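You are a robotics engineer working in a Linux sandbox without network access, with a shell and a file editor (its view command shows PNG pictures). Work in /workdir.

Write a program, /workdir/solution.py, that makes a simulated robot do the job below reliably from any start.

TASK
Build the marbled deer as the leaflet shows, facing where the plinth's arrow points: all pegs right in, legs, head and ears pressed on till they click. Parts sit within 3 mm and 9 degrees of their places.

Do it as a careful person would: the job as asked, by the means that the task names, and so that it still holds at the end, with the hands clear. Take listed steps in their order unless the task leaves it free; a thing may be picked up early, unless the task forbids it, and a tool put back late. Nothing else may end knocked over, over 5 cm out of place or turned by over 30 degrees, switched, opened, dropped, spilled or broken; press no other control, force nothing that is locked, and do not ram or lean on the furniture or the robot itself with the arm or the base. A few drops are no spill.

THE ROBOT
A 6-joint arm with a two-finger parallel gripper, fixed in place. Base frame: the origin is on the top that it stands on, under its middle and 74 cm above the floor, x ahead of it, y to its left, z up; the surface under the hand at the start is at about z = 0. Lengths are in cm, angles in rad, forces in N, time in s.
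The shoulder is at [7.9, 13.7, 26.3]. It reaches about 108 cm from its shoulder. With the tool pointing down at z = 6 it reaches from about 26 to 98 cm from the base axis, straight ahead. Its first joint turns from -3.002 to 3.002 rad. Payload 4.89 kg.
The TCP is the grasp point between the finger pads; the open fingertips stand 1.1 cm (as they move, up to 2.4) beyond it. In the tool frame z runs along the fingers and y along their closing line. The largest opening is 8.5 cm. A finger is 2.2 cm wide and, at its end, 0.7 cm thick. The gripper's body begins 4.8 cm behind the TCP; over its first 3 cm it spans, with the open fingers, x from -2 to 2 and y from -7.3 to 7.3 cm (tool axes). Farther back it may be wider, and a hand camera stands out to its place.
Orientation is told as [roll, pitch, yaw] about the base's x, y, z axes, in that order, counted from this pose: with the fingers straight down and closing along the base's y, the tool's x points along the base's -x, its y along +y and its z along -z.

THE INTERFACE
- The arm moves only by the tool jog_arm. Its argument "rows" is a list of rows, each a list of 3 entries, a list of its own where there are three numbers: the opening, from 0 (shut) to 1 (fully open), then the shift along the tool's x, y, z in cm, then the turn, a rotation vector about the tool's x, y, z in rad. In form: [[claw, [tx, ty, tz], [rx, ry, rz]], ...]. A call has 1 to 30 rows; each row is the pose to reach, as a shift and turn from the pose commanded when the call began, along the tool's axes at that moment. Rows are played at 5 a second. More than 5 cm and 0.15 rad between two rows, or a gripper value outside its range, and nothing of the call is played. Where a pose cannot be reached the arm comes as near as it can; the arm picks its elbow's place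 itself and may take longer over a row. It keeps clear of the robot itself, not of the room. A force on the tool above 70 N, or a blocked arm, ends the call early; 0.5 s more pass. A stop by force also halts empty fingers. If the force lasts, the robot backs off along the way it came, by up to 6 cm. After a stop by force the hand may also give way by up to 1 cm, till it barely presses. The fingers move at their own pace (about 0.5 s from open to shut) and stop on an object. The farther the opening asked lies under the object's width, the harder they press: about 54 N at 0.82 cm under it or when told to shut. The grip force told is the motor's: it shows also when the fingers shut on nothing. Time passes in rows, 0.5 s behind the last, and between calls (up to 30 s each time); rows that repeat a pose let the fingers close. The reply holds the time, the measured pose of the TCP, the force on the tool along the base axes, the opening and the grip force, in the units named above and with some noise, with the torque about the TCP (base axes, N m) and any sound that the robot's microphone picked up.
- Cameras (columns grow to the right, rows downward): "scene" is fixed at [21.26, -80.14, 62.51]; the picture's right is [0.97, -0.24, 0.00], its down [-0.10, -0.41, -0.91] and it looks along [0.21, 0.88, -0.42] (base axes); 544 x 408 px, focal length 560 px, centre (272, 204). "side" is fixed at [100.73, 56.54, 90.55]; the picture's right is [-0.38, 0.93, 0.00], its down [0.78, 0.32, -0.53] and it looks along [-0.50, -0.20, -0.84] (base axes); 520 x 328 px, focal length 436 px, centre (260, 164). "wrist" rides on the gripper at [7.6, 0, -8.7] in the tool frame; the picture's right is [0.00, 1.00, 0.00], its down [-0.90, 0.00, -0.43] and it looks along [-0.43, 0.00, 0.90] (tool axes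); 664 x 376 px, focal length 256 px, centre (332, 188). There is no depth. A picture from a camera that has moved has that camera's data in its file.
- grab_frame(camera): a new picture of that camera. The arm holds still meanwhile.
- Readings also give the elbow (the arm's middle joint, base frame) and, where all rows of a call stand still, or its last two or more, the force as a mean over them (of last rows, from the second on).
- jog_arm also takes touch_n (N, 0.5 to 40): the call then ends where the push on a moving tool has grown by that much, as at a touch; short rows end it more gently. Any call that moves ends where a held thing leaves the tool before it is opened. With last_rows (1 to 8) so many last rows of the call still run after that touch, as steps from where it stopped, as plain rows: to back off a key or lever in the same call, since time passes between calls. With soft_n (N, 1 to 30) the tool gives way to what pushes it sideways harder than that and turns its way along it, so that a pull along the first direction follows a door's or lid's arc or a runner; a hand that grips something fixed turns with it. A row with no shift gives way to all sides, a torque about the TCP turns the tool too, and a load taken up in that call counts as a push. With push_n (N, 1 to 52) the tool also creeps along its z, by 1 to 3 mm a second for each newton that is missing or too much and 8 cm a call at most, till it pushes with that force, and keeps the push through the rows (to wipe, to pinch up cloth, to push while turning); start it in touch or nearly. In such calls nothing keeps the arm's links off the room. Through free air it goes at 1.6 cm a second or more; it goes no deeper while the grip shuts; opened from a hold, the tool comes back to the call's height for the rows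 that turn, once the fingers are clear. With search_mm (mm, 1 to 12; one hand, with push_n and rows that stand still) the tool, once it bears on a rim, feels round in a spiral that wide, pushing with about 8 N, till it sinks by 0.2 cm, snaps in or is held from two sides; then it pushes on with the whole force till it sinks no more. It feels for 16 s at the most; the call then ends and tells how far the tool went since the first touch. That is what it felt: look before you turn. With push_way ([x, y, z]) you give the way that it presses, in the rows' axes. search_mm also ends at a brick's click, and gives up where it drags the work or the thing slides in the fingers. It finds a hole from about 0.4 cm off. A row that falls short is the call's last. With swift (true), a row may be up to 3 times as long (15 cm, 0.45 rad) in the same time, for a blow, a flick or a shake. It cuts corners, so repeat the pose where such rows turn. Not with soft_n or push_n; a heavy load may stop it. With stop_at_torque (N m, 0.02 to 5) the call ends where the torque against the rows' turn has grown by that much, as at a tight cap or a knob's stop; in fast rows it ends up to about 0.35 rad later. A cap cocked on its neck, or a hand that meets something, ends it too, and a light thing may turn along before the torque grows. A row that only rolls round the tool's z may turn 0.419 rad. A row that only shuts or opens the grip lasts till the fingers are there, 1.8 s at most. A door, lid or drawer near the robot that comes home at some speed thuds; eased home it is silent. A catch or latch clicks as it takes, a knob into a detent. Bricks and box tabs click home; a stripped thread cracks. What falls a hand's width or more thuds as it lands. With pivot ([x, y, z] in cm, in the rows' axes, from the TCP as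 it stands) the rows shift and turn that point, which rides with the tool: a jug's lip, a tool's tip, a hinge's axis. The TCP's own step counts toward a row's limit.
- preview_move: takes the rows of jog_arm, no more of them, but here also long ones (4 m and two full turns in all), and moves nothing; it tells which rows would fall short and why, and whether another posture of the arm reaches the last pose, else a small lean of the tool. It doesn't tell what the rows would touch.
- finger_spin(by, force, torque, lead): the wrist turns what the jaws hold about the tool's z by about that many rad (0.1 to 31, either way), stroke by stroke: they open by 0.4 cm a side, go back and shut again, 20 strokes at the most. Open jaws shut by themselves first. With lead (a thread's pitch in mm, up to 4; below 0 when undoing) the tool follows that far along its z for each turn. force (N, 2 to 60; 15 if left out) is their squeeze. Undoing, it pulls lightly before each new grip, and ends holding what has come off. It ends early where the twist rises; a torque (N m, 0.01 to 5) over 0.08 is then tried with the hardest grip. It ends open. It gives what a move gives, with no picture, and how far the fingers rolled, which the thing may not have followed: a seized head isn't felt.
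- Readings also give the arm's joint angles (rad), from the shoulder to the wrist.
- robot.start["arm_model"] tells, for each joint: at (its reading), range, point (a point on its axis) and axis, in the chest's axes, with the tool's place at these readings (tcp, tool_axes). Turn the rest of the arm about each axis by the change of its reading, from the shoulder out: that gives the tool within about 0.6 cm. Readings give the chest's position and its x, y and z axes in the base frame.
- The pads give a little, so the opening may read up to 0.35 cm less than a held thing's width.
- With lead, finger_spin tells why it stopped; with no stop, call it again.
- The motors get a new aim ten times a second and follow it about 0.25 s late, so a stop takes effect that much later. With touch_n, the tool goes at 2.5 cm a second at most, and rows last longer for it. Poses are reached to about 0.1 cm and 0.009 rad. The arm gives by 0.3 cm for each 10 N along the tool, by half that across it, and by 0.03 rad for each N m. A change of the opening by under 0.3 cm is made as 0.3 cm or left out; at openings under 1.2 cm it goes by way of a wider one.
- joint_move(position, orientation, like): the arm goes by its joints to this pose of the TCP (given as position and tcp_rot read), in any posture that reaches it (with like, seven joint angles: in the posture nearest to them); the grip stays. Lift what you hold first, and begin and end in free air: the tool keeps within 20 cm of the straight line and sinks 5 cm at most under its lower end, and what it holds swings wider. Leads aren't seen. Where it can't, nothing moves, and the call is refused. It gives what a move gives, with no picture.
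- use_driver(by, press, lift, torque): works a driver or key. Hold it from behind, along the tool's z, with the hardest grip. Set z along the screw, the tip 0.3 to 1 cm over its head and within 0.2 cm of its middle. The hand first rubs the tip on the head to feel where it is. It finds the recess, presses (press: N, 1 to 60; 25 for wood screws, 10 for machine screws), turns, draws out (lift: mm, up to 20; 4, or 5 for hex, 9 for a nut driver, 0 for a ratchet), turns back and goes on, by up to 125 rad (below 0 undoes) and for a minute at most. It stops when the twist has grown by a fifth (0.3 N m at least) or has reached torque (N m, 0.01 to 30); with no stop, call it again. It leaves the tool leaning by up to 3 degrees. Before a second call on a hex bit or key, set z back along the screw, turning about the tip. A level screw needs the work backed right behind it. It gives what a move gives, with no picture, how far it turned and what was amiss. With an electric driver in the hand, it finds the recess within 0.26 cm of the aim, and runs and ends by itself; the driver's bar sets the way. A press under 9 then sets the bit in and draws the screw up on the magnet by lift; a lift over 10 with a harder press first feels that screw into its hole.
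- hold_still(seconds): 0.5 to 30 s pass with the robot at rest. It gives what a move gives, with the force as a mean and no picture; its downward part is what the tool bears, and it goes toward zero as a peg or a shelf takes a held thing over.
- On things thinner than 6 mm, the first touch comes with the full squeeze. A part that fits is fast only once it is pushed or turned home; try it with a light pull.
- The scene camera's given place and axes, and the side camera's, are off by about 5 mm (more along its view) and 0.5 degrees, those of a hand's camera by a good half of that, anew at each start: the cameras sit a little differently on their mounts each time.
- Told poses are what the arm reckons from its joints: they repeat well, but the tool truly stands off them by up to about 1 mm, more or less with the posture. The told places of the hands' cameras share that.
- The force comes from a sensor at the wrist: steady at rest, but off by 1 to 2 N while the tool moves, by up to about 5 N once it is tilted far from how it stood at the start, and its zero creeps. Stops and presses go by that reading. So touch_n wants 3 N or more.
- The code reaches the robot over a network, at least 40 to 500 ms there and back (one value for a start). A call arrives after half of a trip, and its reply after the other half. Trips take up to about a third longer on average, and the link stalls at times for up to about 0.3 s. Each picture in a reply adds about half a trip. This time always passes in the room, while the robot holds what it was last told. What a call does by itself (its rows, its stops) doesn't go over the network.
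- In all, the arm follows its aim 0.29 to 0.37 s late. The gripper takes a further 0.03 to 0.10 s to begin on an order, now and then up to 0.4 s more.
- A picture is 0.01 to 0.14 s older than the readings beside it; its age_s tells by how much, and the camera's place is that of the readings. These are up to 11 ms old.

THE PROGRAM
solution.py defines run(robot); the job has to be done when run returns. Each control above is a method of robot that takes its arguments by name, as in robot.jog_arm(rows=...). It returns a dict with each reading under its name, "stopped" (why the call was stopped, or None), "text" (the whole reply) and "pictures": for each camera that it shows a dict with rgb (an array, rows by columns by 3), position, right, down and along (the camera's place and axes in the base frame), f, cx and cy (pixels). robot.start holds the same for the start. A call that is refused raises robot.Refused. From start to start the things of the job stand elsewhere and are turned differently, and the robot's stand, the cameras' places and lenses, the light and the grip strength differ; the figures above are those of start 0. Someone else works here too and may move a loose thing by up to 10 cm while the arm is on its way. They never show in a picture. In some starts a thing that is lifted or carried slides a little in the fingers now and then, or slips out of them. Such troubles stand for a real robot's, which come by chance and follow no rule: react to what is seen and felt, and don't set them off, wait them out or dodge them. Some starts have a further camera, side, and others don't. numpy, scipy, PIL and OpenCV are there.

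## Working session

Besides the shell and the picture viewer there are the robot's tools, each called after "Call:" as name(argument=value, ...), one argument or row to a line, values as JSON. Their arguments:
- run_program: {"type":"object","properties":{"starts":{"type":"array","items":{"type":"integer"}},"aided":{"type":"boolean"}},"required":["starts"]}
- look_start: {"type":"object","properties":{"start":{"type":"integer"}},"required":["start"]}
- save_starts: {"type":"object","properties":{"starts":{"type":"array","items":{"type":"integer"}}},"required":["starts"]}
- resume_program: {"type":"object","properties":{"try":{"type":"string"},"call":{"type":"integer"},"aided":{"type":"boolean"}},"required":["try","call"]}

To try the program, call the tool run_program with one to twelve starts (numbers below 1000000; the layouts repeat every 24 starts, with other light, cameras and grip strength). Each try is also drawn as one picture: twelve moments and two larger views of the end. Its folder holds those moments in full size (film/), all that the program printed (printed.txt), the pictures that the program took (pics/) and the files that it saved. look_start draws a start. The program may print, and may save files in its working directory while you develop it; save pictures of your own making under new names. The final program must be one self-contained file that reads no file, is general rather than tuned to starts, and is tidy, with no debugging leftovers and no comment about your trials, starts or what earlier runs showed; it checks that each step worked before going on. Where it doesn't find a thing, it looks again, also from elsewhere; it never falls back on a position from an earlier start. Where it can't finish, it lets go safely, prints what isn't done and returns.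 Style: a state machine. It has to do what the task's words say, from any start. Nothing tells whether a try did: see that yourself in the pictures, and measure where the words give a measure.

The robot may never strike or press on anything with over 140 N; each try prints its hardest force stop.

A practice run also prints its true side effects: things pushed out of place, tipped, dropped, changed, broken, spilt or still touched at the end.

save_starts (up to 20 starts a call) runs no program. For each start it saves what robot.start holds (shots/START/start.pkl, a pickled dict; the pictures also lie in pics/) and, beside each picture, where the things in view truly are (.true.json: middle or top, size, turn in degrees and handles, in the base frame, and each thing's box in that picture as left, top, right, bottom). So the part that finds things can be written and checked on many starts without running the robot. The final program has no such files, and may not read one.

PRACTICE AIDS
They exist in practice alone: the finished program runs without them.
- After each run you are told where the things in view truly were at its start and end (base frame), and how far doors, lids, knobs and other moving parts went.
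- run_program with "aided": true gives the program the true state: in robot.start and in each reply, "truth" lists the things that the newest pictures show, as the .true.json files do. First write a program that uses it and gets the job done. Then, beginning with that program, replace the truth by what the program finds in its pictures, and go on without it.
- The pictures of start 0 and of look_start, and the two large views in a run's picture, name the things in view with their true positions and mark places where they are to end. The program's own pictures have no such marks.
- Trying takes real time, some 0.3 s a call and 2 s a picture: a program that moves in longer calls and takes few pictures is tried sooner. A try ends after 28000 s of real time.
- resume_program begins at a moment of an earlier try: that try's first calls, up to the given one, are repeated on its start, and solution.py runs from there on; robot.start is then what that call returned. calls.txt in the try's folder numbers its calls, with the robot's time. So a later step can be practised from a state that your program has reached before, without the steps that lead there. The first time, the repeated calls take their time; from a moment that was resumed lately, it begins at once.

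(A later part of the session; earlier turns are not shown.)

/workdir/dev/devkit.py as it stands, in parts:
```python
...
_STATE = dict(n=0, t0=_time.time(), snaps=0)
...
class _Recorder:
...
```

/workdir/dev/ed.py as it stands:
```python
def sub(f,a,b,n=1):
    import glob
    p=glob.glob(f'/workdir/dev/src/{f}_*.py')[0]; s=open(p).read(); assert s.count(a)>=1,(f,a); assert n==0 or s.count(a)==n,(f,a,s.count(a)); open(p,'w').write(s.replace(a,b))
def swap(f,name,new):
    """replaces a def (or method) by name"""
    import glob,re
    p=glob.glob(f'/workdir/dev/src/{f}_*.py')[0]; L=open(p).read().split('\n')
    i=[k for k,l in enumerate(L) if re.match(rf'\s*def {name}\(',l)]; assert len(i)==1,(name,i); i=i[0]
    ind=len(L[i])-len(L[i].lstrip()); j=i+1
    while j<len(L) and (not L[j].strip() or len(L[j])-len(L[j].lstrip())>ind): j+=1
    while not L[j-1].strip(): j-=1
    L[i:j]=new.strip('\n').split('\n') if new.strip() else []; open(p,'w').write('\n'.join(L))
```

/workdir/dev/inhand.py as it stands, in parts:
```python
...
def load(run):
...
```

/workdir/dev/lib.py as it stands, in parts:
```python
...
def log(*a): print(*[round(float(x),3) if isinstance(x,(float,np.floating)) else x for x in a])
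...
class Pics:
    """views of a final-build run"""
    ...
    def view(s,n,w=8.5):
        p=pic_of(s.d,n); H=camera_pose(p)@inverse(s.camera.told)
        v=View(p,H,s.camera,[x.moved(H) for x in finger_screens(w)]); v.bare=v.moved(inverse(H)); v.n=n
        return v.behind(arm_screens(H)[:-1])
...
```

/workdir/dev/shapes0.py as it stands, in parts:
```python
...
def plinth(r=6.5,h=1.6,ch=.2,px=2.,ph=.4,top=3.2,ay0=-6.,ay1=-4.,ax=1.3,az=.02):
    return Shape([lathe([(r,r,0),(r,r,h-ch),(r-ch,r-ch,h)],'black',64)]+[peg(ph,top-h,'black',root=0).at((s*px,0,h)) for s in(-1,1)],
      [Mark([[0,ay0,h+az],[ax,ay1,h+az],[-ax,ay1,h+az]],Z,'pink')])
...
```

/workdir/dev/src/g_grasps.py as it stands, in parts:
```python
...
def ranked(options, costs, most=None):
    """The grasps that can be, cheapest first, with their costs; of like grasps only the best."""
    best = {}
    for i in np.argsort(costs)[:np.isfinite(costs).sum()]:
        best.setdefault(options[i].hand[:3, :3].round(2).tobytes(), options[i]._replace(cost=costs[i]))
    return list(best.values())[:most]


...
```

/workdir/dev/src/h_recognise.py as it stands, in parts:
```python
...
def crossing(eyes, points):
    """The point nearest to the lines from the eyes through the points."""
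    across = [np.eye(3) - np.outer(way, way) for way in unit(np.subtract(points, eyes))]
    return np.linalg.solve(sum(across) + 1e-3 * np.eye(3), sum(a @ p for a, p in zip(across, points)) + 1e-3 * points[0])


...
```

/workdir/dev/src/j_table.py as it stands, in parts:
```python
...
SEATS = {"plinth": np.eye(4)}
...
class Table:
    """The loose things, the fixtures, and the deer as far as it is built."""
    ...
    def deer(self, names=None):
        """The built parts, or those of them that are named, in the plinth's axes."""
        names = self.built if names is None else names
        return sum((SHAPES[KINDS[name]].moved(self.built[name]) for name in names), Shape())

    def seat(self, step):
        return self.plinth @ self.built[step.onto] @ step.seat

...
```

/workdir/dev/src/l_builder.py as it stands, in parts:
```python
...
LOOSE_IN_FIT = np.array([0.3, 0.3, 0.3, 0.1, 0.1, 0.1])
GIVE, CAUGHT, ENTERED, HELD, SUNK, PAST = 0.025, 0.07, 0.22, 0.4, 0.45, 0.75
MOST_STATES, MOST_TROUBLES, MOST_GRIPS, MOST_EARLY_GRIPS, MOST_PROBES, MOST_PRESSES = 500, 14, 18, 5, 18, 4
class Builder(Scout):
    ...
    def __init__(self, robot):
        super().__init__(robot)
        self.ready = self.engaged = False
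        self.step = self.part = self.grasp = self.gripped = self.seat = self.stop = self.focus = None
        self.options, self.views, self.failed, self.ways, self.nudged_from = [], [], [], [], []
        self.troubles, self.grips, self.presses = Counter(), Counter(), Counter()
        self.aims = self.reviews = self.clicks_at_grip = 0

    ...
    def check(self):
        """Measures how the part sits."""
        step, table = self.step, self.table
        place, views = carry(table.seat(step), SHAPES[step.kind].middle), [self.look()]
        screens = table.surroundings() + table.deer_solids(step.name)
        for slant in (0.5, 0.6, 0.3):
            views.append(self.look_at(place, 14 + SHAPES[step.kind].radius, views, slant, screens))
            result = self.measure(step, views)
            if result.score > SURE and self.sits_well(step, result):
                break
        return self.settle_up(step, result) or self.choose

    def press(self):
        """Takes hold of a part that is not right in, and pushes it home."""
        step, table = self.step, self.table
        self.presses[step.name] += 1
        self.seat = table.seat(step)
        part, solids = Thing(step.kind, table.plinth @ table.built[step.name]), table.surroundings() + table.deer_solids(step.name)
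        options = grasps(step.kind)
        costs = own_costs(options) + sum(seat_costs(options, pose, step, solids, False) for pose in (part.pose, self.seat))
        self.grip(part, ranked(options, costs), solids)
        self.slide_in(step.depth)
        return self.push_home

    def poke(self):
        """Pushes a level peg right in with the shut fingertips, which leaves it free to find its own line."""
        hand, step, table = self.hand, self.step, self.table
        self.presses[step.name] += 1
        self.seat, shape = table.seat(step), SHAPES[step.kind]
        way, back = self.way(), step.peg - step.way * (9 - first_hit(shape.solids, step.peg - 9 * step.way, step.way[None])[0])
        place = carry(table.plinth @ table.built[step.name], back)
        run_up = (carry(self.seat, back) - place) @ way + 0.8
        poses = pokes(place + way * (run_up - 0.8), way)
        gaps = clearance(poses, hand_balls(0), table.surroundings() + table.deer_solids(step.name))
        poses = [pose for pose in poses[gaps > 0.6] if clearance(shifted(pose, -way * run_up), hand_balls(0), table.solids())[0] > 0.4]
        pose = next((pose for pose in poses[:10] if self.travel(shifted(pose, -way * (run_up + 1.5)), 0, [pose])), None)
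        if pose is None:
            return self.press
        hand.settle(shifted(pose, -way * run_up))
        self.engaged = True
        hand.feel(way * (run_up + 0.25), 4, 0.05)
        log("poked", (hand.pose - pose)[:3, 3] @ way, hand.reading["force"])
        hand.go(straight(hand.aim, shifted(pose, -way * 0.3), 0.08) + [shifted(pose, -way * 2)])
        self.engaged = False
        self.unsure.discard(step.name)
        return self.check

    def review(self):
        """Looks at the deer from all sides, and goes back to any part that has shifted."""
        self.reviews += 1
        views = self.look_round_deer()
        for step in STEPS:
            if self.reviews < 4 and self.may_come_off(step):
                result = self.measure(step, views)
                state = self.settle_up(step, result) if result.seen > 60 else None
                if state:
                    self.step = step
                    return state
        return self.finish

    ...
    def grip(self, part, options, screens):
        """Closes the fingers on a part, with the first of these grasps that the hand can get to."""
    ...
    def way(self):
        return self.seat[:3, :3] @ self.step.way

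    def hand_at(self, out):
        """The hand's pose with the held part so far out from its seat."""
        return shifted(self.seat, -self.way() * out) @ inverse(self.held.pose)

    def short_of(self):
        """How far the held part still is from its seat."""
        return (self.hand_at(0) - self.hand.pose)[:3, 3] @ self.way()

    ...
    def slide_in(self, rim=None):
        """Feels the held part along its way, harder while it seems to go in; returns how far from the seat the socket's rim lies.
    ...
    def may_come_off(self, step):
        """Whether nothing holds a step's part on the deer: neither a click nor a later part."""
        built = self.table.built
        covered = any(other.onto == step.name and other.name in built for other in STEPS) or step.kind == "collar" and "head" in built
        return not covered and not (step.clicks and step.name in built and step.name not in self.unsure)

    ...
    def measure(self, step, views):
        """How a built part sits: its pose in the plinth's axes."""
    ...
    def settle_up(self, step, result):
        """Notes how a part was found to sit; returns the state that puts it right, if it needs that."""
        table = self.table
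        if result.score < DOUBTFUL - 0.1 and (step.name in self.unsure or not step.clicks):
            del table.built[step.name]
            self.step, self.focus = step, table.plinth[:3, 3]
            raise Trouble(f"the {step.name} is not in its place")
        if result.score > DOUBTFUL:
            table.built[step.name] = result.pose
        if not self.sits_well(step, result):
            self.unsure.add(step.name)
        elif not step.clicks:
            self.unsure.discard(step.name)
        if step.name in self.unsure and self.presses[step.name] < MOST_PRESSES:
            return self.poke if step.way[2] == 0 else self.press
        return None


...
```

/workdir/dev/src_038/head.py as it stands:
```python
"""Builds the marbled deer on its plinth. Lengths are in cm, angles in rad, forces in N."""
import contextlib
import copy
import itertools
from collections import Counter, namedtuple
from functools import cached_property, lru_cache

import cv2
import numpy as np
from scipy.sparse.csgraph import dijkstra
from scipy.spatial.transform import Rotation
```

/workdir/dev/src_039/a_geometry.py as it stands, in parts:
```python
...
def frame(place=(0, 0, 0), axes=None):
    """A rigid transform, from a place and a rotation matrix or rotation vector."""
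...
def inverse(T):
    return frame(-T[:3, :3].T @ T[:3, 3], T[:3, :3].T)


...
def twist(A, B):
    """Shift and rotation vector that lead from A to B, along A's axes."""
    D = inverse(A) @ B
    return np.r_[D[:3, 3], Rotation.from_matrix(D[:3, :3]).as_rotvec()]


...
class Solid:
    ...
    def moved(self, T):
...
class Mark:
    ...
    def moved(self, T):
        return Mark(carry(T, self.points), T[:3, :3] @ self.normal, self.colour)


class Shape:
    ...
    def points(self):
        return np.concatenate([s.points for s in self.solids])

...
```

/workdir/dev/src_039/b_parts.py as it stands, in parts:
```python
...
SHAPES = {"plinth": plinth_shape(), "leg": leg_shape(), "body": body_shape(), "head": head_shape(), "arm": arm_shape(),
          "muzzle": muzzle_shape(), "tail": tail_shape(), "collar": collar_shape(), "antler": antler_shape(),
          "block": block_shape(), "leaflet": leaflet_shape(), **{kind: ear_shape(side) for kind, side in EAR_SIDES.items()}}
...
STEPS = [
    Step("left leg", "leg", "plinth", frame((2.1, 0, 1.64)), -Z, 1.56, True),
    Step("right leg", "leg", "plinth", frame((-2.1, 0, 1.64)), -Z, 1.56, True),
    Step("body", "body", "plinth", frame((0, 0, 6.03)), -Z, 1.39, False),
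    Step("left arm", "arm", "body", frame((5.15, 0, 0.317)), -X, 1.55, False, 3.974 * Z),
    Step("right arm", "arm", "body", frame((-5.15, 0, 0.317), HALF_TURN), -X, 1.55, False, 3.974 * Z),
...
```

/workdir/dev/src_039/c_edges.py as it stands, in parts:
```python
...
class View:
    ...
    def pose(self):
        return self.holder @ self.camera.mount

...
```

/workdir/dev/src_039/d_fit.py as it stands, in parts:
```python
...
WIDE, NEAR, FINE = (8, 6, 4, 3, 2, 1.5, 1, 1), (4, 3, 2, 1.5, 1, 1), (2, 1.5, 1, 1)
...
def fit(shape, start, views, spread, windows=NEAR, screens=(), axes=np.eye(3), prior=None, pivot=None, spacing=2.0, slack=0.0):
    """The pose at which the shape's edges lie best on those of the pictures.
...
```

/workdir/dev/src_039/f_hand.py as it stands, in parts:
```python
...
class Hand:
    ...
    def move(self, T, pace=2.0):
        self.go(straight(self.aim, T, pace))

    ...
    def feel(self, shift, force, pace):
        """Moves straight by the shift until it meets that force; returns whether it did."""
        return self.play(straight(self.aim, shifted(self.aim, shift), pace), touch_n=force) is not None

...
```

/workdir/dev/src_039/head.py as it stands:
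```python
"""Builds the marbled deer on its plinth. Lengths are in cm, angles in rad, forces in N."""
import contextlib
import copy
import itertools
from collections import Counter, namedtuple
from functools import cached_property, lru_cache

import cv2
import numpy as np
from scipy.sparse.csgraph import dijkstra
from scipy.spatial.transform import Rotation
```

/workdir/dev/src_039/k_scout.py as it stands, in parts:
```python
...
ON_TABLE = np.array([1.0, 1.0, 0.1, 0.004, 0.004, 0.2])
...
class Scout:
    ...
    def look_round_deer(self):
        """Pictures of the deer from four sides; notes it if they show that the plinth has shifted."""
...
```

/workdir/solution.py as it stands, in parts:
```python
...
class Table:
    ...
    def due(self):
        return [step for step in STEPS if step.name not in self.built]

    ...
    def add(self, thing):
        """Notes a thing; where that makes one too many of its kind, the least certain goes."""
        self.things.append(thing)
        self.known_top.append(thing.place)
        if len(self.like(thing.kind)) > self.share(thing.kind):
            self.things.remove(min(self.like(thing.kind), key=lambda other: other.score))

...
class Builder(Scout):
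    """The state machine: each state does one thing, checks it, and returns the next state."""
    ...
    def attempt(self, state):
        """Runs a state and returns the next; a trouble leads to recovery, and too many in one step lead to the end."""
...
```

View /tmp/m.png

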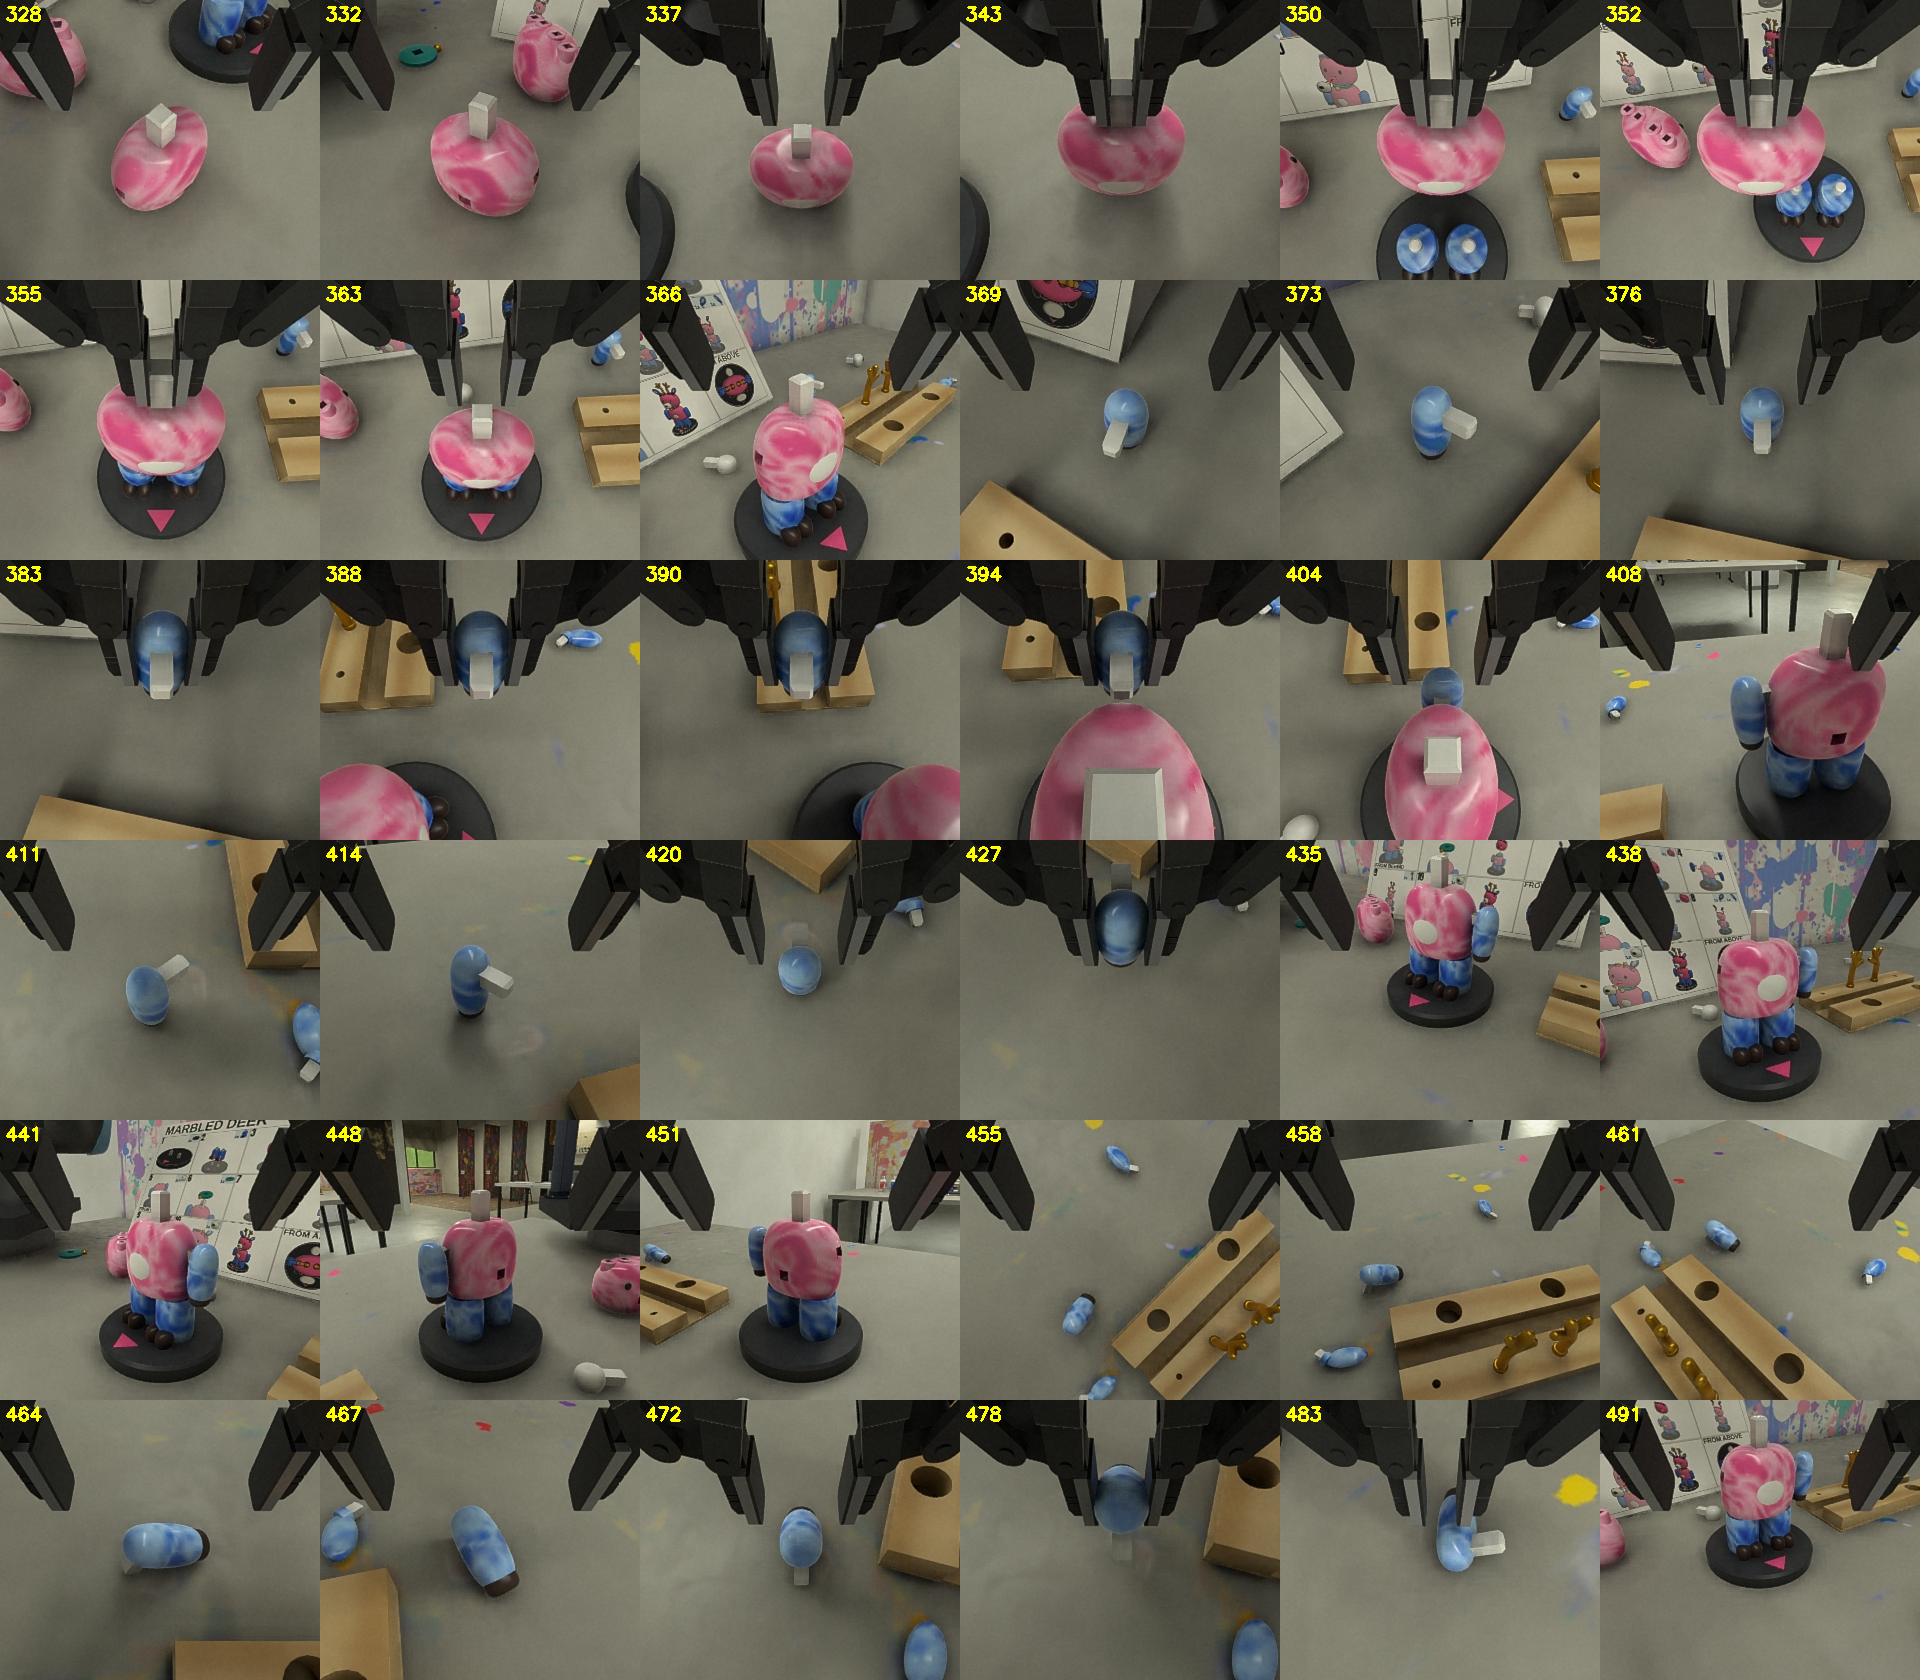

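```bash
cd /workdir; cat > /tmp/a.py <<'E'
exec(open('/workdir/dev/lib.py').read())
P=Pics('039_start232'); P.camera.mount,P.plinth=pickle.load(open('/tmp/c232.pkl','rb'))
# runs of 4 consecutive pictures aimed at the deer
def aimed(vs): return crossing([v.pose[:3,3] for v in vs],[v.pose[:3,3]+v.pose[:3,2]*10 for v in vs])
ns=P.ns; sets=[]
import json
def ray(n):
    p=json.load(open(f'{P.d}/pics/{n:03d}_wrist.json')); return np.array(p['position']),np.array(p['along'])
for k in range(len(ns)-3):
    R=[ray(n) for n in ns[k:k+4]]; c=crossing([r[0] for r in R],[r[0]+10*r[1] for r in R])
    if ns[k]>400 and np.linalg.norm((c-P.plinth[:3,3])[:2])<1 and max(np.linalg.norm(np.cross(c-r[0],r[1])) for r in R)<.7 and min(np.linalg.norm(c-r[0]) for r in R)>23: sets.append((ns[k:k+4],c[2]))
class B(Builder):
    def __init__(s): s.table=Table(); s.unsure=set(); s.presses=Counter()
for s4,h in sets:
    b=B(); t=b.table; t.plinth=P.plinth; V=[P.view(n) for n in s4]
    n=next(i for i in range(1,14) if max((SHAPES[s.kind].moved(SEATS[s.name]).points[:,2].max()) for s in STEPS[:i])/2>h-.3)
    names=[s.name for s in STEPS[:max(n,5)]]
    for s in names: t.built[s]=SEATS[s]
    t.plinth=fit(t.deer(names[:3]),t.plinth,V,ON_TABLE,WIDE).pose
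    print(s4,round(h,1),'plinth',twist(P.plinth,t.plinth).round(2))
    for s in STEPS[:5]:
        b.unsure={s.name}; r=b.measure(s,V); m=frame(SHAPES[s.kind].middle)
        print('   ',s.name,round(r.score,2),twist(SEATS[s.name]@m,r.pose@m).round(2))
E
OMP_NUM_THREADS=1 python3 /tmp/a.py | grep -v "CHECK"
```

```text
[438, 441, 448, 451] 7.5 plinth [ 0.02 -0.02 -0.06  0.   -0.    0.  ]
    left leg 0.96 [-0.01 -0.02 -0.04  0.   -0.01 -0.03]
    right leg 0.97 [ 0.01  0.01 -0.05 -0.    0.01 -0.03]
    body 0.93 [-0.03 -0.02 -0.01 -0.   -0.    0.01]
    left arm 0.97 [ 0.05 -0.06 -0.07 -0.    0.06  0.01]
    right arm 0.13 [ 0.26  0.19 -0.25  0.09  0.09  0.02]
[494, 498, 504, 507] 7.6 plinth [ 0.01 -0.03 -0.06  0.   -0.    0.  ]
    left leg 0.98 [-0.03 -0.   -0.05  0.01 -0.02 -0.03]
    right leg 0.98 [ 0.02  0.01 -0.06  0.01  0.01 -0.02]
    body 0.95 [-0.04 -0.   -0.01 -0.   -0.    0.01]
    left arm 0.98 [ 0.05 -0.05 -0.07 -0.01  0.06  0.01]
    right arm 0.05 [-0.06 -0.04  0.08 -0.01 -0.   -0.  ]
[828, 832, 839, 842] 11.6 plinth [ 0.   -0.   -0.04 -0.   -0.   -0.01]
    left leg 0.96 [-0.01  0.   -0.04  0.01 -0.   -0.02]
    right leg 0.99 [-0.02 -0.02 -0.02 -0.01  0.   -0.04]
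    body 0.92 [-0.03  0.05 -0.02 -0.   -0.    0.  ]
    left arm 0.98 [ 0.06  0.09 -0.1  -0.01  0.06  0.08]
    right arm 0.96 [ 0.39 -0.09 -0.11  0.01  0.07 -0.06]
[905, 909, 915, 918] 11.7 plinth [ 0.01 -0.   -0.03 -0.   -0.   -0.01]
    left leg 0.96 [-0.02  0.01 -0.05  0.   -0.01 -0.02]
    right leg 0.97 [-0.01 -0.01 -0.03 -0.01  0.   -0.02]
    body 0.89 [-0.07  0.03 -0.03 -0.   -0.01  0.  ]
    left arm 0.98 [ 0.04  0.06 -0.11 -0.01  0.06  0.06]
    right arm 0.96 [ 0.42 -0.09 -0.13  0.    0.08 -0.06]
[957, 961, 967, 971] 11.7 plinth [ 0.01  0.   -0.05 -0.   -0.   -0.01]
    left leg 0.97 [ 0.01  0.01 -0.03  0.   -0.   -0.02]
    right leg 0.98 [-0.04 -0.02 -0.   -0.01  0.   -0.02]
    body 0.91 [-0.06  0.03 -0.01 -0.   -0.02 -0.01]
    left arm 0.98 [ 0.04  0.05 -0.1  -0.01  0.06  0.07]
    right arm 0.95 [ 0.43 -0.11 -0.13  0.01  0.07 -0.06]
[1343, 1346, 1352, 1355] 13.0 plinth [ 0.01 -0.01 -0.04  0.    0.   -0.  ]
    left leg 0.97 [ 0.    0.01  0.02  0.    0.   -0.  ]
    right leg 0.98 [-0.02 -0.03  0.   -0.01  0.   -0.03]
    body 0.94 [-0.02  0.01  0.01 -0.   -0.02  0.02]
    left arm 0.94 [ 0.09  0.11 -0.05 -0.02  0.06  0.09]
    right arm 0.94 [ 0.38  0.   -0.11  0.02  0.08 -0.05]
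[1369, 1372, 1378, 1381] 13.0 plinth [ 0.01 -0.02 -0.05  0.    0.   -0.  ]
    left leg 0.96 [ 0.01  0.01  0.03 -0.01  0.   -0.  ]
    right leg 0.98 [-0.05 -0.03  0.03 -0.01  0.   -0.03]
    body 0.94 [-0.    0.01  0.01 -0.01 -0.01  0.02]
    left arm 0.93 [ 0.11  0.08 -0.05 -0.01  0.05  0.11]
    right arm 0.93 [ 0.26  0.   -0.09  0.01  0.07 -0.06]
[1396, 1400, 1406, 1409] 13.0 plinth [ 0.01 -0.02 -0.04  0.   -0.   -0.  ]
    left leg 0.96 [ 0.03  0.03  0.02 -0.    0.   -0.  ]
    right leg 0.99 [-0.03 -0.04  0.04 -0.01 -0.   -0.03]
    body 0.91 [-0.05  0.01  0.01 -0.01 -0.02  0.02]
    left arm 0.94 [ 0.    0.25 -0.06 -0.02  0.06  0.12]
    right arm 0.95 [ 0.38 -0.01 -0.09  0.01  0.07 -0.07]
[1423, 1426, 1432, 1435] 13.0 plinth [ 0.01 -0.02 -0.04  0.    0.   -0.  ]
    left leg 0.97 [ 0.01  0.03  0.03 -0.    0.    0.  ]
    right leg 0.96 [-0.01 -0.03 -0.02 -0.    0.   -0.01]
    body 0.92 [-0.02  0.01  0.   -0.01 -0.02  0.02]
    left arm 0.94 [ 0.03  0.24 -0.05 -0.02  0.05  0.15]
    right arm 0.96 [ 0.1  -0.04 -0.06  0.    0.06 -0.05]
```

```bash
cd /workdir; cat > /tmp/a.py <<'E'
exec(open('/workdir/dev/lib.py').read())
import re,collections
S={s.name:s for s in STEPS}; R=collections.defaultdict(list); pokes_=[]
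for d in sorted(glob.glob('/workdir/runs/03[1358]_*')):
    last={}; txt=open(d+'/log.txt').read()
    if 'CHECK muzzle' not in txt: continue
    for l in txt.split('\n'):
        m=re.match(r'\[(\d+)\] CHECK (.+?) ([\d.]+) ([\d.]+) \[(.*?)\]',l)
        if m and float(m[3])>.6:
            v=np.array(m[5].split(),float); s=S[m[2]]; M=frame(SHAPES[s.kind].middle)
            last[m[2]]=twist(M,frame(v[:3],v[3:])@M)
    for k,v in last.items(): R[k].append((np.linalg.norm(v[:3]),np.linalg.norm(v[3:]),-v[:3]@S[k].way,v[5],d[-12:]))
    pokes_.append(txt.count('poked'))
for k,v in R.items():
    a=np.array([x[:4] for x in v]); print(f'{k:13s}',len(v),'shift',np.percentile(a[:,0],[50,90,100]).round(2),'angle',np.percentile(a[:,1],[50,90,100]).round(3),'out',np.percentile(a[:,2],[50,90,100]).round(2),'yaw',np.percentile(abs(a[:,3]),[50,90,100]).round(3))
print(pokes_)
E
OMP_NUM_THREADS=1 python3 /tmp/a.py; for d in runs/03[58]_*; do grep -B2 -A3 poked $d/log.txt | grep -E "CHECK|poked" | sed "s/^/${d:14} /" | cut -c1-110; done | head -70
```

```text
left leg      30 shift [0.05 0.07 0.08] angle [0.009 0.019 0.039] out [-0.04 -0.02  0.01] yaw [0.009 0.017 0.039]
right leg     30 shift [0.05 0.06 0.07] angle [0.008 0.022 0.049] out [-0.04 -0.02 -0.01] yaw [0.006 0.021 0.049]
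body          30 shift [0.05 0.08 0.11] angle [0.006 0.011 0.026] out [-0.03  0.01  0.05] yaw [0.003 0.01  0.026]
left arm      30 shift [0.16 0.19 0.23] angle [0.063 0.084 0.091] out [0.08 0.11 0.11] yaw [0.02  0.047 0.07 ]
right arm     30 shift [0.14 0.2  0.26] angle [0.072 0.084 0.099] out [0.05 0.08 0.12] yaw [0.028 0.06  0.072]
tail          30 shift [0.17 0.21 0.22] angle [0.05  0.066 0.072] out [0.04 0.07 0.1 ] yaw [0.014 0.035 0.048]
collar        30 shift [0.08 0.13 0.15] angle [0.012 0.019 0.025] out [-0.06 -0.02  0.02] yaw [0.006 0.013 0.019]
head          30 shift [0.07 0.09 0.11] angle [0.009 0.014 0.017] out [-0.01  0.02  0.05] yaw [0.006 0.013 0.015]
left ear      30 shift [0.11 0.17 0.21] angle [0.018 0.026 0.028] out [-0.07 -0.02 -0.02] yaw [0.01  0.02  0.024]
right ear     30 shift [0.08 0.12 0.19] angle [0.015 0.029 0.064] out [-0.05  0.01  0.03] yaw [0.01  0.026 0.061]
left antler   30 shift [0.06 0.12 0.23] angle [0.016 0.027 0.039] out [-0.02  0.01  0.05] yaw [0.012 0.024 0.039]
right antler  30 shift [0.06 0.1  0.21] angle [0.017 0.031 0.058] out [-0.02  0.    0.03] yaw [0.012 0.026 0.057]
muzzle        30 shift [0.13 0.16 0.22] angle [0.051 0.062 0.072] out [-0.04 -0.01  0.06] yaw [0.01  0.042 0.045]
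[0, 0, 0, 1, 1, 1, 0, 0, 1, 4, 0, 1, 0, 0, 0, 2, 0, 0, 0, 0, 1, 0, 1, 1, 0, 2, 4, 0, 2, 0]
158 [870] CHECK left arm 0.923 206.0 [-0.041  0.104 -0.169  0.012  0.079  0.039] deer 0.775
158 [875] poked 0.179 [2.1, 0.7, 1.7]
158 [880] CHECK left arm 0.872 144.0 [-0.099  0.052 -0.231  0.012  0.049  0.032] deer 0.789
158 [896] CHECK left arm 0.926 193.0 [-0.113  0.087 -0.176  0.007  0.075  0.056] deer 0.792
158 [896] CHECK right arm 0.927 208.0 [-0.021  0.077 -0.153  0.007  0.063  0.015] deer 0.808
158 [902] poked 0.151 [0.6, 0.2, -0.5]
158 [908] CHECK right arm 0.952 185.0 [-0.105  0.067 -0.143 -0.008  0.064  0.049] deer 0.813
158 [923] CHECK left arm 0.925 196.0 [-0.076  0.078 -0.164 -0.001  0.07   0.046] deer 0.788
166 [844] CHECK left arm 0.922 187.0 [ 0.008 -0.017 -0.16  -0.007  0.053  0.026] deer 0.893
166 [848] poked 0.234 [2.7, 0.1, 0.0]
166 [853] CHECK left arm 0.968 167.0 [-0.145 -0.109 -0.207 -0.001  0.054  0.004] deer 0.807
166 [869] CHECK left arm 0.955 167.0 [-0.124 -0.006 -0.195 -0.008  0.057  0.029] deer 0.882
192 [841] CHECK left arm 0.941 206.0 [-0.002  0.067 -0.193 -0.006  0.061  0.008] deer 0.856
192 [845] poked 0.216 [0.8, 2.0, 1.6]
192 [850] CHECK left arm 0.922 171.0 [-0.079  0.064 -0.187  0.003  0.051  0.004] deer 0.826
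192 [867] CHECK left arm 0.952 201.0 [-0.097  0.08  -0.18  -0.009  0.053  0.013] deer 0.857
193 [1367] CHECK left arm 0.9 192.0 [-0.032 -0.021 -0.213  0.003  0.064 -0.006] deer 0.773
193 [1372] poked 0.225 [0.2, 0.5, 0.0]
193 [1377] CHECK left arm 0.96 175.0 [-0.129 -0.115 -0.178  0.001  0.067 -0.043] deer 0.857
193 [1394] CHECK left arm 0.915 182.0 [-0.114 -0.054 -0.194 -0.004  0.06  -0.017] deer 0.751
201 [1122] poked 0.163 [-4.5, -3.7, -0.2]
201 [1141] poked 0.163 [-1.5, -0.9, 0.1]
202 [984] CHECK muzzle 0.951 229.0 [-0.065 -0.747 -0.321  0.151  0.    -0.049] deer 0.765
202 [988] CHECK muzzle 0.954 313.0 [-0.088 -0.751 -0.335  0.146 -0.001 -0.054] deer 0.738
202 [993] poked 0.08 [2.2, -0.3, -2.3]
202 [999] CHECK muzzle 0.905 180.0 [-0.121 -0.476 -0.128  0.051 -0.001 -0.07 ] deer 0.733
202 [1002] CHECK muzzle 0.922 274.0 [-0.111 -0.471 -0.137  0.039  0.001 -0.067] deer 0.748
202 [1006] CHECK muzzle 0.902 324.0 [-0.103 -0.498 -0.14   0.036 -0.003 -0.067] deer 0.738
202 [1012] poked 0.248 [2.6, -1.1, -2.7]
202 [1018] CHECK muzzle 0.953 192.0 [-0.004 -0.013 -0.017  0.029  0.022 -0.018] deer 0.774
202 [1031] CHECK left arm 0.927 215.0 [-0.056 -0.15  -0.171  0.014  0.067 -0.074] deer 0.82
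202 [1037] poked 0.189 [1.7, -1.0, -0.1]
202 [1042] CHECK left arm 0.929 165.0 [-0.122 -0.188 -0.221 -0.006  0.061 -0.023] deer 0.879
202 [1059] CHECK left arm 0.9 189.0 [-0.194 -0.164 -0.193  0.005  0.069 -0.07 ] deer 0.812
202 [1059] CHECK right arm 0.909 197.0 [-0.019 -0.087 -0.126 -0.005  0.061  0.004] deer 0.819
202 [1066] poked 0.211 [2.2, 2.3, -0.9]
202 [1071] CHECK right arm 0.947 166.0 [-0.07  -0.096 -0.127 -0.014  0.065  0.023] deer 0.839
202 [1084] CHECK left arm 0.906 214.0 [-0.109 -0.142 -0.172  0.008  0.068 -0.06 ] deer 0.819
212 [1075] CHECK left arm 0.959 223.0 [ 0.04  -0.103 -0.16   0.008  0.068 -0.022] deer 0.818
212 [1081] poked 0.218 [-2.9, 0.2, 1.5]
212 [1087] CHECK left arm 0.965 199.0 [-0.145 -0.131 -0.101 -0.009  0.066 -0.005] deer 0.79
212 [1106] CHECK left arm 0.971 203.0 [-0.097 -0.118 -0.146  0.006  0.063 -0.012] deer 0.826
212 [1106] CHECK right arm 0.951 204.0 [-0.063  0.198 -0.112  0.009  0.079  0.036] deer 0.841
212 [1113] poked 0.214 [1.5, 0.7, 2.0]
212 [1118] CHECK right arm 0.941 154.0 [-0.167  0.206 -0.198  0.01   0.041  0.085] deer 0.841
212 [1132] CHECK left arm 0.982 216.0 [-0.05  -0.115 -0.138  0.004  0.058 -0.014] deer 0.82
```

```bash
cd /workdir; cat > /tmp/e.py <<'E'
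from ed import *
swap('l','sits_well','''
    def offset(self, step, result):
        """How a part's middle is shifted and turned from its seat."""
        middle = frame(SHAPES[step.kind].middle)
        return twist(self.table.built[step.onto] @ step.seat @ middle, result.pose @ middle)

    def is_askew(self, step, result):
        return abs(self.offset(step, result)[5]) > ASKEW and not step.clicks

    def sits_well(self, step, result):
        """Whether a part is square and right in; a level peg gets one push in any case unless it is well within the mark."""
        mark = 0.14 if step.way[2] == 0 and not self.presses[step.name] else 0.2
        right_in = -self.offset(step, result)[:3] @ step.way < mark or step.clicks and step.name not in self.unsure
        return right_in and not self.is_askew(step, result)
''')
sub('l','return self.poke if step.way[2] == 0 else self.press','return self.poke if step.way[2] == 0 and not self.is_askew(step, result) else self.press')
sub('l','GIVE, CAUGHT, ENTERED, HELD, SUNK, PAST = 0.025, 0.07, 0.22, 0.4, 0.45, 0.75','GIVE, CAUGHT, ENTERED, HELD, SUNK, PAST, ASKEW = 0.025, 0.07, 0.22, 0.4, 0.45, 0.75, 0.1')
sub('l','''        """Takes hold of a part that is not right in, and pushes it home."""''','''        """Takes hold of a part that is not right in, squares it if its peg has play, and pushes it home."""''')
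sub('l','''        self.grip(part, ranked(options, costs), solids)
        self.slide_in(step.depth)''','''        self.grip(part, ranked(options, costs), solids)
        if step.way[2] == 0:
            self.seat = part.pose @ inverse(table.built[step.name]) @ table.built[step.onto] @ step.seat
            self.hand.move(self.hand_at(max(self.short_of(), 0.1)), 0.1)
        self.slide_in(step.depth)''')
sub('l','hand.feel(way * (run_up + 0.25), 4, 0.05)','hand.feel(way * (run_up + 0.1 + 0.08 * self.presses[step.name]), 4, 0.05)')
sub('l','''        self.reviews += 1
        views = self.look_round_deer()
        for step in STEPS:
            if self.reviews < 4 and self.may_come_off(step):
                result = self.measure(step, views)
                state = self.settle_up(step, result) if result.seen > 60 else None
                if state:
                    self.step = step
                    return state
        return self.finish''','''        views = self.look_round_deer()
        for step in filter(self.may_come_off, STEPS):
            result = self.measure(step, views)
            state = self.settle_up(step, result) if result.seen > 60 else None
            if state:
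                self.step = step
                return state
        return self.finish''')
sub('l','self.aims = self.reviews = self.clicks_at_grip = 0','self.aims = self.clicks_at_grip = 0')
E
PYTHONPATH=dev python3 /tmp/e.py; cat dev/main_dev.py dev/build.py
```

```text
def run(robot):
    if _RESUME:
        _STATE['n'] = _RESUME[0]
        import base64
        b = _thaw(_pickle.loads(base64.b64decode(_RESUME[1])), {}); b.hand.robot = _Recorder(robot); b.step = None
        for p in b.pads: p[2] = []
        b.__dict__.setdefault('nudged_from', [])
        first = b.choose
    else:
        b = Builder(_Recorder(robot)); first = b.survey
    if _LAST < 99: del STEPS[_LAST:]
    globals()["MOST_TROUBLES"] = 7
    b.run(first)
    log('END', round(_time.time() - _STATE['t0']), dict(b.troubles), sorted(b.unsure))
#!/usr/bin/env python3
"""build.py final | dev [main.py] [resume.pkl] [last=N]"""
import sys,glob,re,base64,os
src=['/workdir/dev/src/head.py']+sorted(glob.glob('/workdir/dev/src/?_*.py'))
text='\n\n'.join(open(f).read().strip('\n')+'\n' for f in src)
if sys.argv[1]=='final':
    text=''.join(l for l in text.splitlines(True) if not re.match(r'\s*(log|snap|keep)\(',l))
else:
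    res='None'; main=None; last=99
    for a in sys.argv[2:]:
        if a.endswith('.pkl'): res=repr((int(os.path.basename(a)[1:5]),base64.b64encode(open(a,'rb').read()).decode()))
        elif a.startswith('last='): last=int(a[5:])
        else: main=a
    text+='\n\n'+open('/workdir/dev/devkit.py').read()+f'\n_RESUME={res}\n_LAST={last}\n'+open('/workdir/dev/'+(main or 'main_dev.py')).read()
compile(text,'solution.py','exec')
open('/workdir/solution.py','w').write(text); print(len(text.splitlines()),'lines')
```

```bash
cd /workdir; cat > dev/main_x.py <<'E'
def run(robot):
    b = Builder(_Recorder(robot))
    globals()["MOST_TROUBLES"] = 9
    b.run(b.survey)
    log('END', round(_time.time() - _STATE['t0']), dict(b.troubles), sorted(b.unsure))
    if b.table.due() or b.unsure: return
    for step in [s for s in STEPS if s.way[2] == 0]:
        log("FORCED", step.name)
        b.step = step; b.unsure.add(step.name)
        state = b.press
        for _ in range(12):
            state = b.attempt(state)
            if state == b.choose: break
    b.run(b.review)
    log('END2', dict(b.troubles), sorted(b.unsure))
E
python3 dev/build.py dev main_x.py; python3 -m pyflakes solution.py 2>/dev/null | head
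```

```text
2966 lines
```

Call:
run_program(
  starts=[243,246,256,250],
)

```text
start 243: the program ran to its end; ended at 2594 s after 1123 calls; force stops 1, the hardest at 70 N; side effects: none; picture: runs/040_start243/film.png
truly, at the start (base frame, cm): deer plinth middle [17.9, 54.7, 1.6], turned 73.0 degrees; deer body middle [20.0, 30.5, 4.6], turned -86.0 degrees; bell collar middle [7.6, 42.3, 0.6], turned 92.0 degrees; deer antler middle [9.0, 78.9, 4.3], turned 84.0 degrees; deer arm middle [5.0, 63.5, 2.7], turned -69.0 degrees; deer antler middle [9.5, 83.4, 4.3], turned -96.0 degrees; deer arm middle [26.6, 76.7, 2.7], turned -119.0 degrees; deer muzzle middle [-8.6, 79.4, 1.3], turned -81.0 degrees; deer tail middle [39.4, 61.9, 1.0], turned 59.0 degrees; deer leg middle [31.9, 53.8, 1.6], turned -127.0 degrees; deer leg middle [39.5, 44.1, 1.6], turned -25.0 degrees; deer head middle [7.3, 31.2, 3.4], turned 115.0 degrees; deer ear middle [5.8, 74.5, 0.5], turned -149.0 degrees; deer ear middle [-0.4, 88.0, 0.5], turned 132.0 degrees; leaflet middle [-14.0, 51.7, 13.3], turned 92.0 degrees
truly, at the end (base frame, cm): deer plinth middle [17.9, 54.7, 1.6], turned 73.0 degrees; deer body middle [18.0, 54.7, 10.6], turned 73.0 degrees; bell collar middle [18.4, 54.6, 13.2], turned 73.0 degrees; deer antler middle [18.5, 56.7, 22.6], turned 73.0 degrees; deer arm middle [19.3, 59.0, 8.9], turned 73.0 degrees; deer antler middle [17.3, 52.8, 22.6], turned -107.0 degrees; deer arm middle [16.5, 50.5, 8.9], turned -106.0 degrees; deer muzzle middle [21.1, 53.8, 16.1], turned 75.0 degrees; deer tail middle [14.8, 55.7, 8.1], turned 73.0 degrees; deer leg middle [19.0, 56.6, 4.5], turned 73.0 degrees; deer leg middle [17.7, 52.6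, 4.5], turned 73.0 degrees; deer head middle [17.9, 54.7, 16.9], turned 73.0 degrees; deer ear middle [16.7, 50.7, 21.1], turned 73.0 degrees; deer ear middle [19.2, 58.8, 21.1], turned 72.0 degrees; leaflet middle [-14.0, 51.7, 13.3], turned 92.0 degrees
left ear: a move was cut short: stopped in row 6: the force on the tool passed its limit at 70 N (the readings are from after the stop); the commanded pose is now the measured one
right ear: the fingers did not close on the right ear as they should
right ear: the part slipped out of the fingers
right ear: the part slipped out of the fingers
muzzle: the part slipped out of the fingers
The deer is built.
The deer is built.

start 246: the program ran to its end; ended at 1557 s after 770 calls; force stops 0; side effects: none; picture: runs/040_start246/film.png
truly, at the start (base frame, cm): deer plinth middle [43.0, 33.5, 1.6], turned 43.0 degrees; deer body middle [25.5, 29.1, 4.6], turned -66.0 degrees; bell collar middle [33.4, -0.4, 0.6], turned 3.0 degrees; deer antler middle [56.1, 52.7, 4.3], turned 28.0 degrees; deer arm middle [52.3, 72.8, 2.7], turned -86.0 degrees; deer antler middle [60.1, 54.8, 4.3], turned -152.0 degrees; deer arm middle [63.1, 34.4, 2.7], turned 95.0 degrees; deer muzzle middle [56.8, 20.3, 1.3], turned -114.0 degrees; deer tail middle [29.8, 39.7, 1.0], turned -131.0 degrees; deer leg middle [39.0, 14.9, 1.6], turned -22.0 degrees; deer leg middle [34.0, 23.5, 1.6], turned -43.0 degrees; deer head middle [17.1, 21.0, 3.4], turned 146.0 degrees; deer ear middle [41.1, 45.8, 0.5], turned 156.0 degrees; deer ear middle [45.4, 65.0, 0.5], turned 15.0 degrees; leaflet middle [19.5, 52.2, 13.3], turned 52.0 degrees; parts block middle [59.7, 50.9, 1.2], turned 28.0 degrees
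truly, at the end (base frame, cm): deer plinth middle [43.0, 33.5, 1.6], turned 43.0 degrees; deer body middle [43.1, 33.4, 10.6], turned 43.0 degrees; bell collar middle [43.3, 33.1, 13.2], turned 43.0 degrees; deer antler middle [44.5, 34.9, 22.6], turned 44.0 degrees; deer arm middle [39.7, 30.5, 8.9], turned -137.0 degrees; deer antler middle [41.6, 32.1, 22.6], turned -136.0 degrees; deer arm middle [46.2, 36.6, 8.9], turned 44.0 degrees; deer muzzle middle [45.3, 31.1, 16.1], turned 45.0 degrees; deer tail middle [40.8, 35.8, 8.1], turned 44.0 degrees; deer leg middle [41.8, 31.7, 4.5], turned 43.0 degrees; deer leg middle [44.9, 34.6, 4.5], turned 43.0 degrees; deer head middle [43.0, 33.5, 16.9], turned 44.0 degrees; deer ear middle [40.0, 30.5, 21.1], turned 45.0 degrees; deer ear middle [46.1, 36.4, 21.1], turned 45.0 degrees
The deer is built.
The deer is built.

start 256: the program ran to its end; ended at 2161 s after 1137 calls; force stops 0; side effects: none; picture: runs/040_start256/film.png
truly, at the start (base frame, cm): deer plinth middle [37.8, -37.7, 1.6], turned -49.0 degrees; deer body middle [21.5, -30.4, 4.6], turned 137.0 degrees; deer antler middle [58.1, -48.3, 4.3], turned -45.0 degrees; deer arm middle [60.6, -39.5, 2.7], turned 56.0 degrees; deer antler middle [61.3, -51.5, 4.3], turned 135.0 degrees; deer arm middle [59.8, -71.1, 2.7], turned -97.0 degrees; deer muzzle middle [78.7, -49.7, 1.3], turned -10.0 degrees; deer tail middle [44.5, -27.9, 1.0], turned 175.0 degrees; deer leg middle [27.8, -53.7, 1.6], turned 164.0 degrees; deer leg middle [19.9, -45.1, 1.6], turned -19.0 degrees; deer head middle [31.1, -18.9, 3.4], turned 99.0 degrees; deer ear middle [51.6, -38.9, 0.5], turned 134.0 degrees; deer ear middle [68.1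, -66.1, 0.5], turned 179.0 degrees; leaflet middle [52.0, -12.5, 13.3], turned -27.0 degrees
truly, at the end (base frame, cm): deer plinth middle [37.8, -37.7, 1.6], turned -49.0 degrees; deer body middle [37.7, -37.7, 10.6], turned -49.0 degrees; bell collar middle [37.4, -38.0, 13.2], turned -49.0 degrees; deer antler middle [39.0, -39.2, 22.6], turned -50.0 degrees; deer arm middle [40.6, -41.1, 8.9], turned -52.0 degrees; deer antler middle [36.4, -36.2, 22.6], turned 130.0 degrees; deer arm middle [34.9, -34.3, 8.9], turned 131.0 degrees; deer muzzle middle [35.2, -39.8, 16.1], turned -50.0 degrees; deer tail middle [40.2, -35.6, 8.1], turned -50.0 degrees; deer leg middle [38.8, -39.6, 4.5], turned -49.0 degrees; deer leg middle [36.0, -36.4, 4.5], turned -50.0 degrees; deer head middle [37.7, -37.7, 16.9], turned -50.0 degrees; deer ear middle [35.0, -34.4, 21.1], turned -52.0 degrees; deer ear middle [40.5, -40.9, 21.1], turned -50.0 degrees; leaflet middle [52.0, -12.5, 13.3], turned -27.0 degrees
The deer is built.
right arm: there is no way to the arm
The deer is built.

start 250: the program ran to its end; ended at 2522 s after 1225 calls; force stops 0; side effects: none; picture: runs/040_start250/film.png
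truly, at the start (base frame, cm): deer plinth middle [17.8, 56.1, 1.6], turned -169.0 degrees; deer body middle [12.9, 39.1, 4.6], turned 80.0 degrees; bell collar middle [18.8, 23.9, 0.6], turned -126.0 degrees; deer antler middle [10.6, 78.3, 4.3], turned 78.0 degrees; deer arm middle [38.8, 51.3, 2.7], turned 81.0 degrees; deer antler middle [11.5, 82.7, 4.3], turned -102.0 degrees; deer arm middle [37.1, 63.6, 2.7], turned 6.0 degrees; deer muzzle middle [30.0, 56.1, 1.3], turned -117.0 degrees; deer tail middle [34.6, 70.6, 1.0], turned -118.0 degrees; deer leg middle [23.4, 43.3, 1.6], turned 60.0 degrees; deer leg middle [28.4, 35.0, 2.9], turned 70.0 degrees; deer head middle [8.6, 26.8, 3.4], turned 121.0 degrees; deer ear middle [1.5, 80.1, 0.5], turned -16.0 degrees; deer ear middle [16.0, 89.4, 0.9], turned 135.0 degrees; leaflet middle [-11.9, 53.7, 13.3], turned 87.0 degrees; parts block middle [14.2, 79.8, 1.2], turned 78.0 degrees
truly, at the end (base frame, cm): deer plinth middle [17.8, 56.1, 1.6], turned -169.0 degrees; deer body middle [17.8, 56.1, 10.6], turned -168.0 degrees; bell collar middle [17.7, 56.5, 13.2], turned -169.0 degrees; deer antler middle [15.8, 55.7, 22.6], turned -169.0 degrees; deer arm middle [22.1, 57.0, 8.9], turned 13.0 degrees; deer antler middle [19.8, 56.5, 22.6], turned 11.0 degrees; deer arm middle [13.4, 55.3, 8.9], turned -171.0 degrees; deer muzzle middle [17.1, 59.4, 16.1], turned -169.0 degrees; deer tail middle [18.4, 52.9, 8.1], turned -170.0 degrees; deer leg middle [15.7, 56.1, 4.5], turned -170.0 degrees; deer leg middle [19.8, 57.0, 4.5], turned -169.0 degrees; deer head middle [17.8, 56.1, 16.9], turned -169.0 degrees; deer ear middle [22.0, 56.9, 21.1], turned -167.0 degrees; deer ear middle [13.6, 55.2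, 21.1], turned -169.0 degrees
left leg: the leg is no longer where it was
left leg: the leg can't be made out in the fingers
right arm: the part slipped out of the fingers
right ear: the fingers did not close on the right ear as they should
right ear: the part slipped out of the fingers
muzzle: the part slipped out of the fingers
The deer is built.
The deer is built.
```

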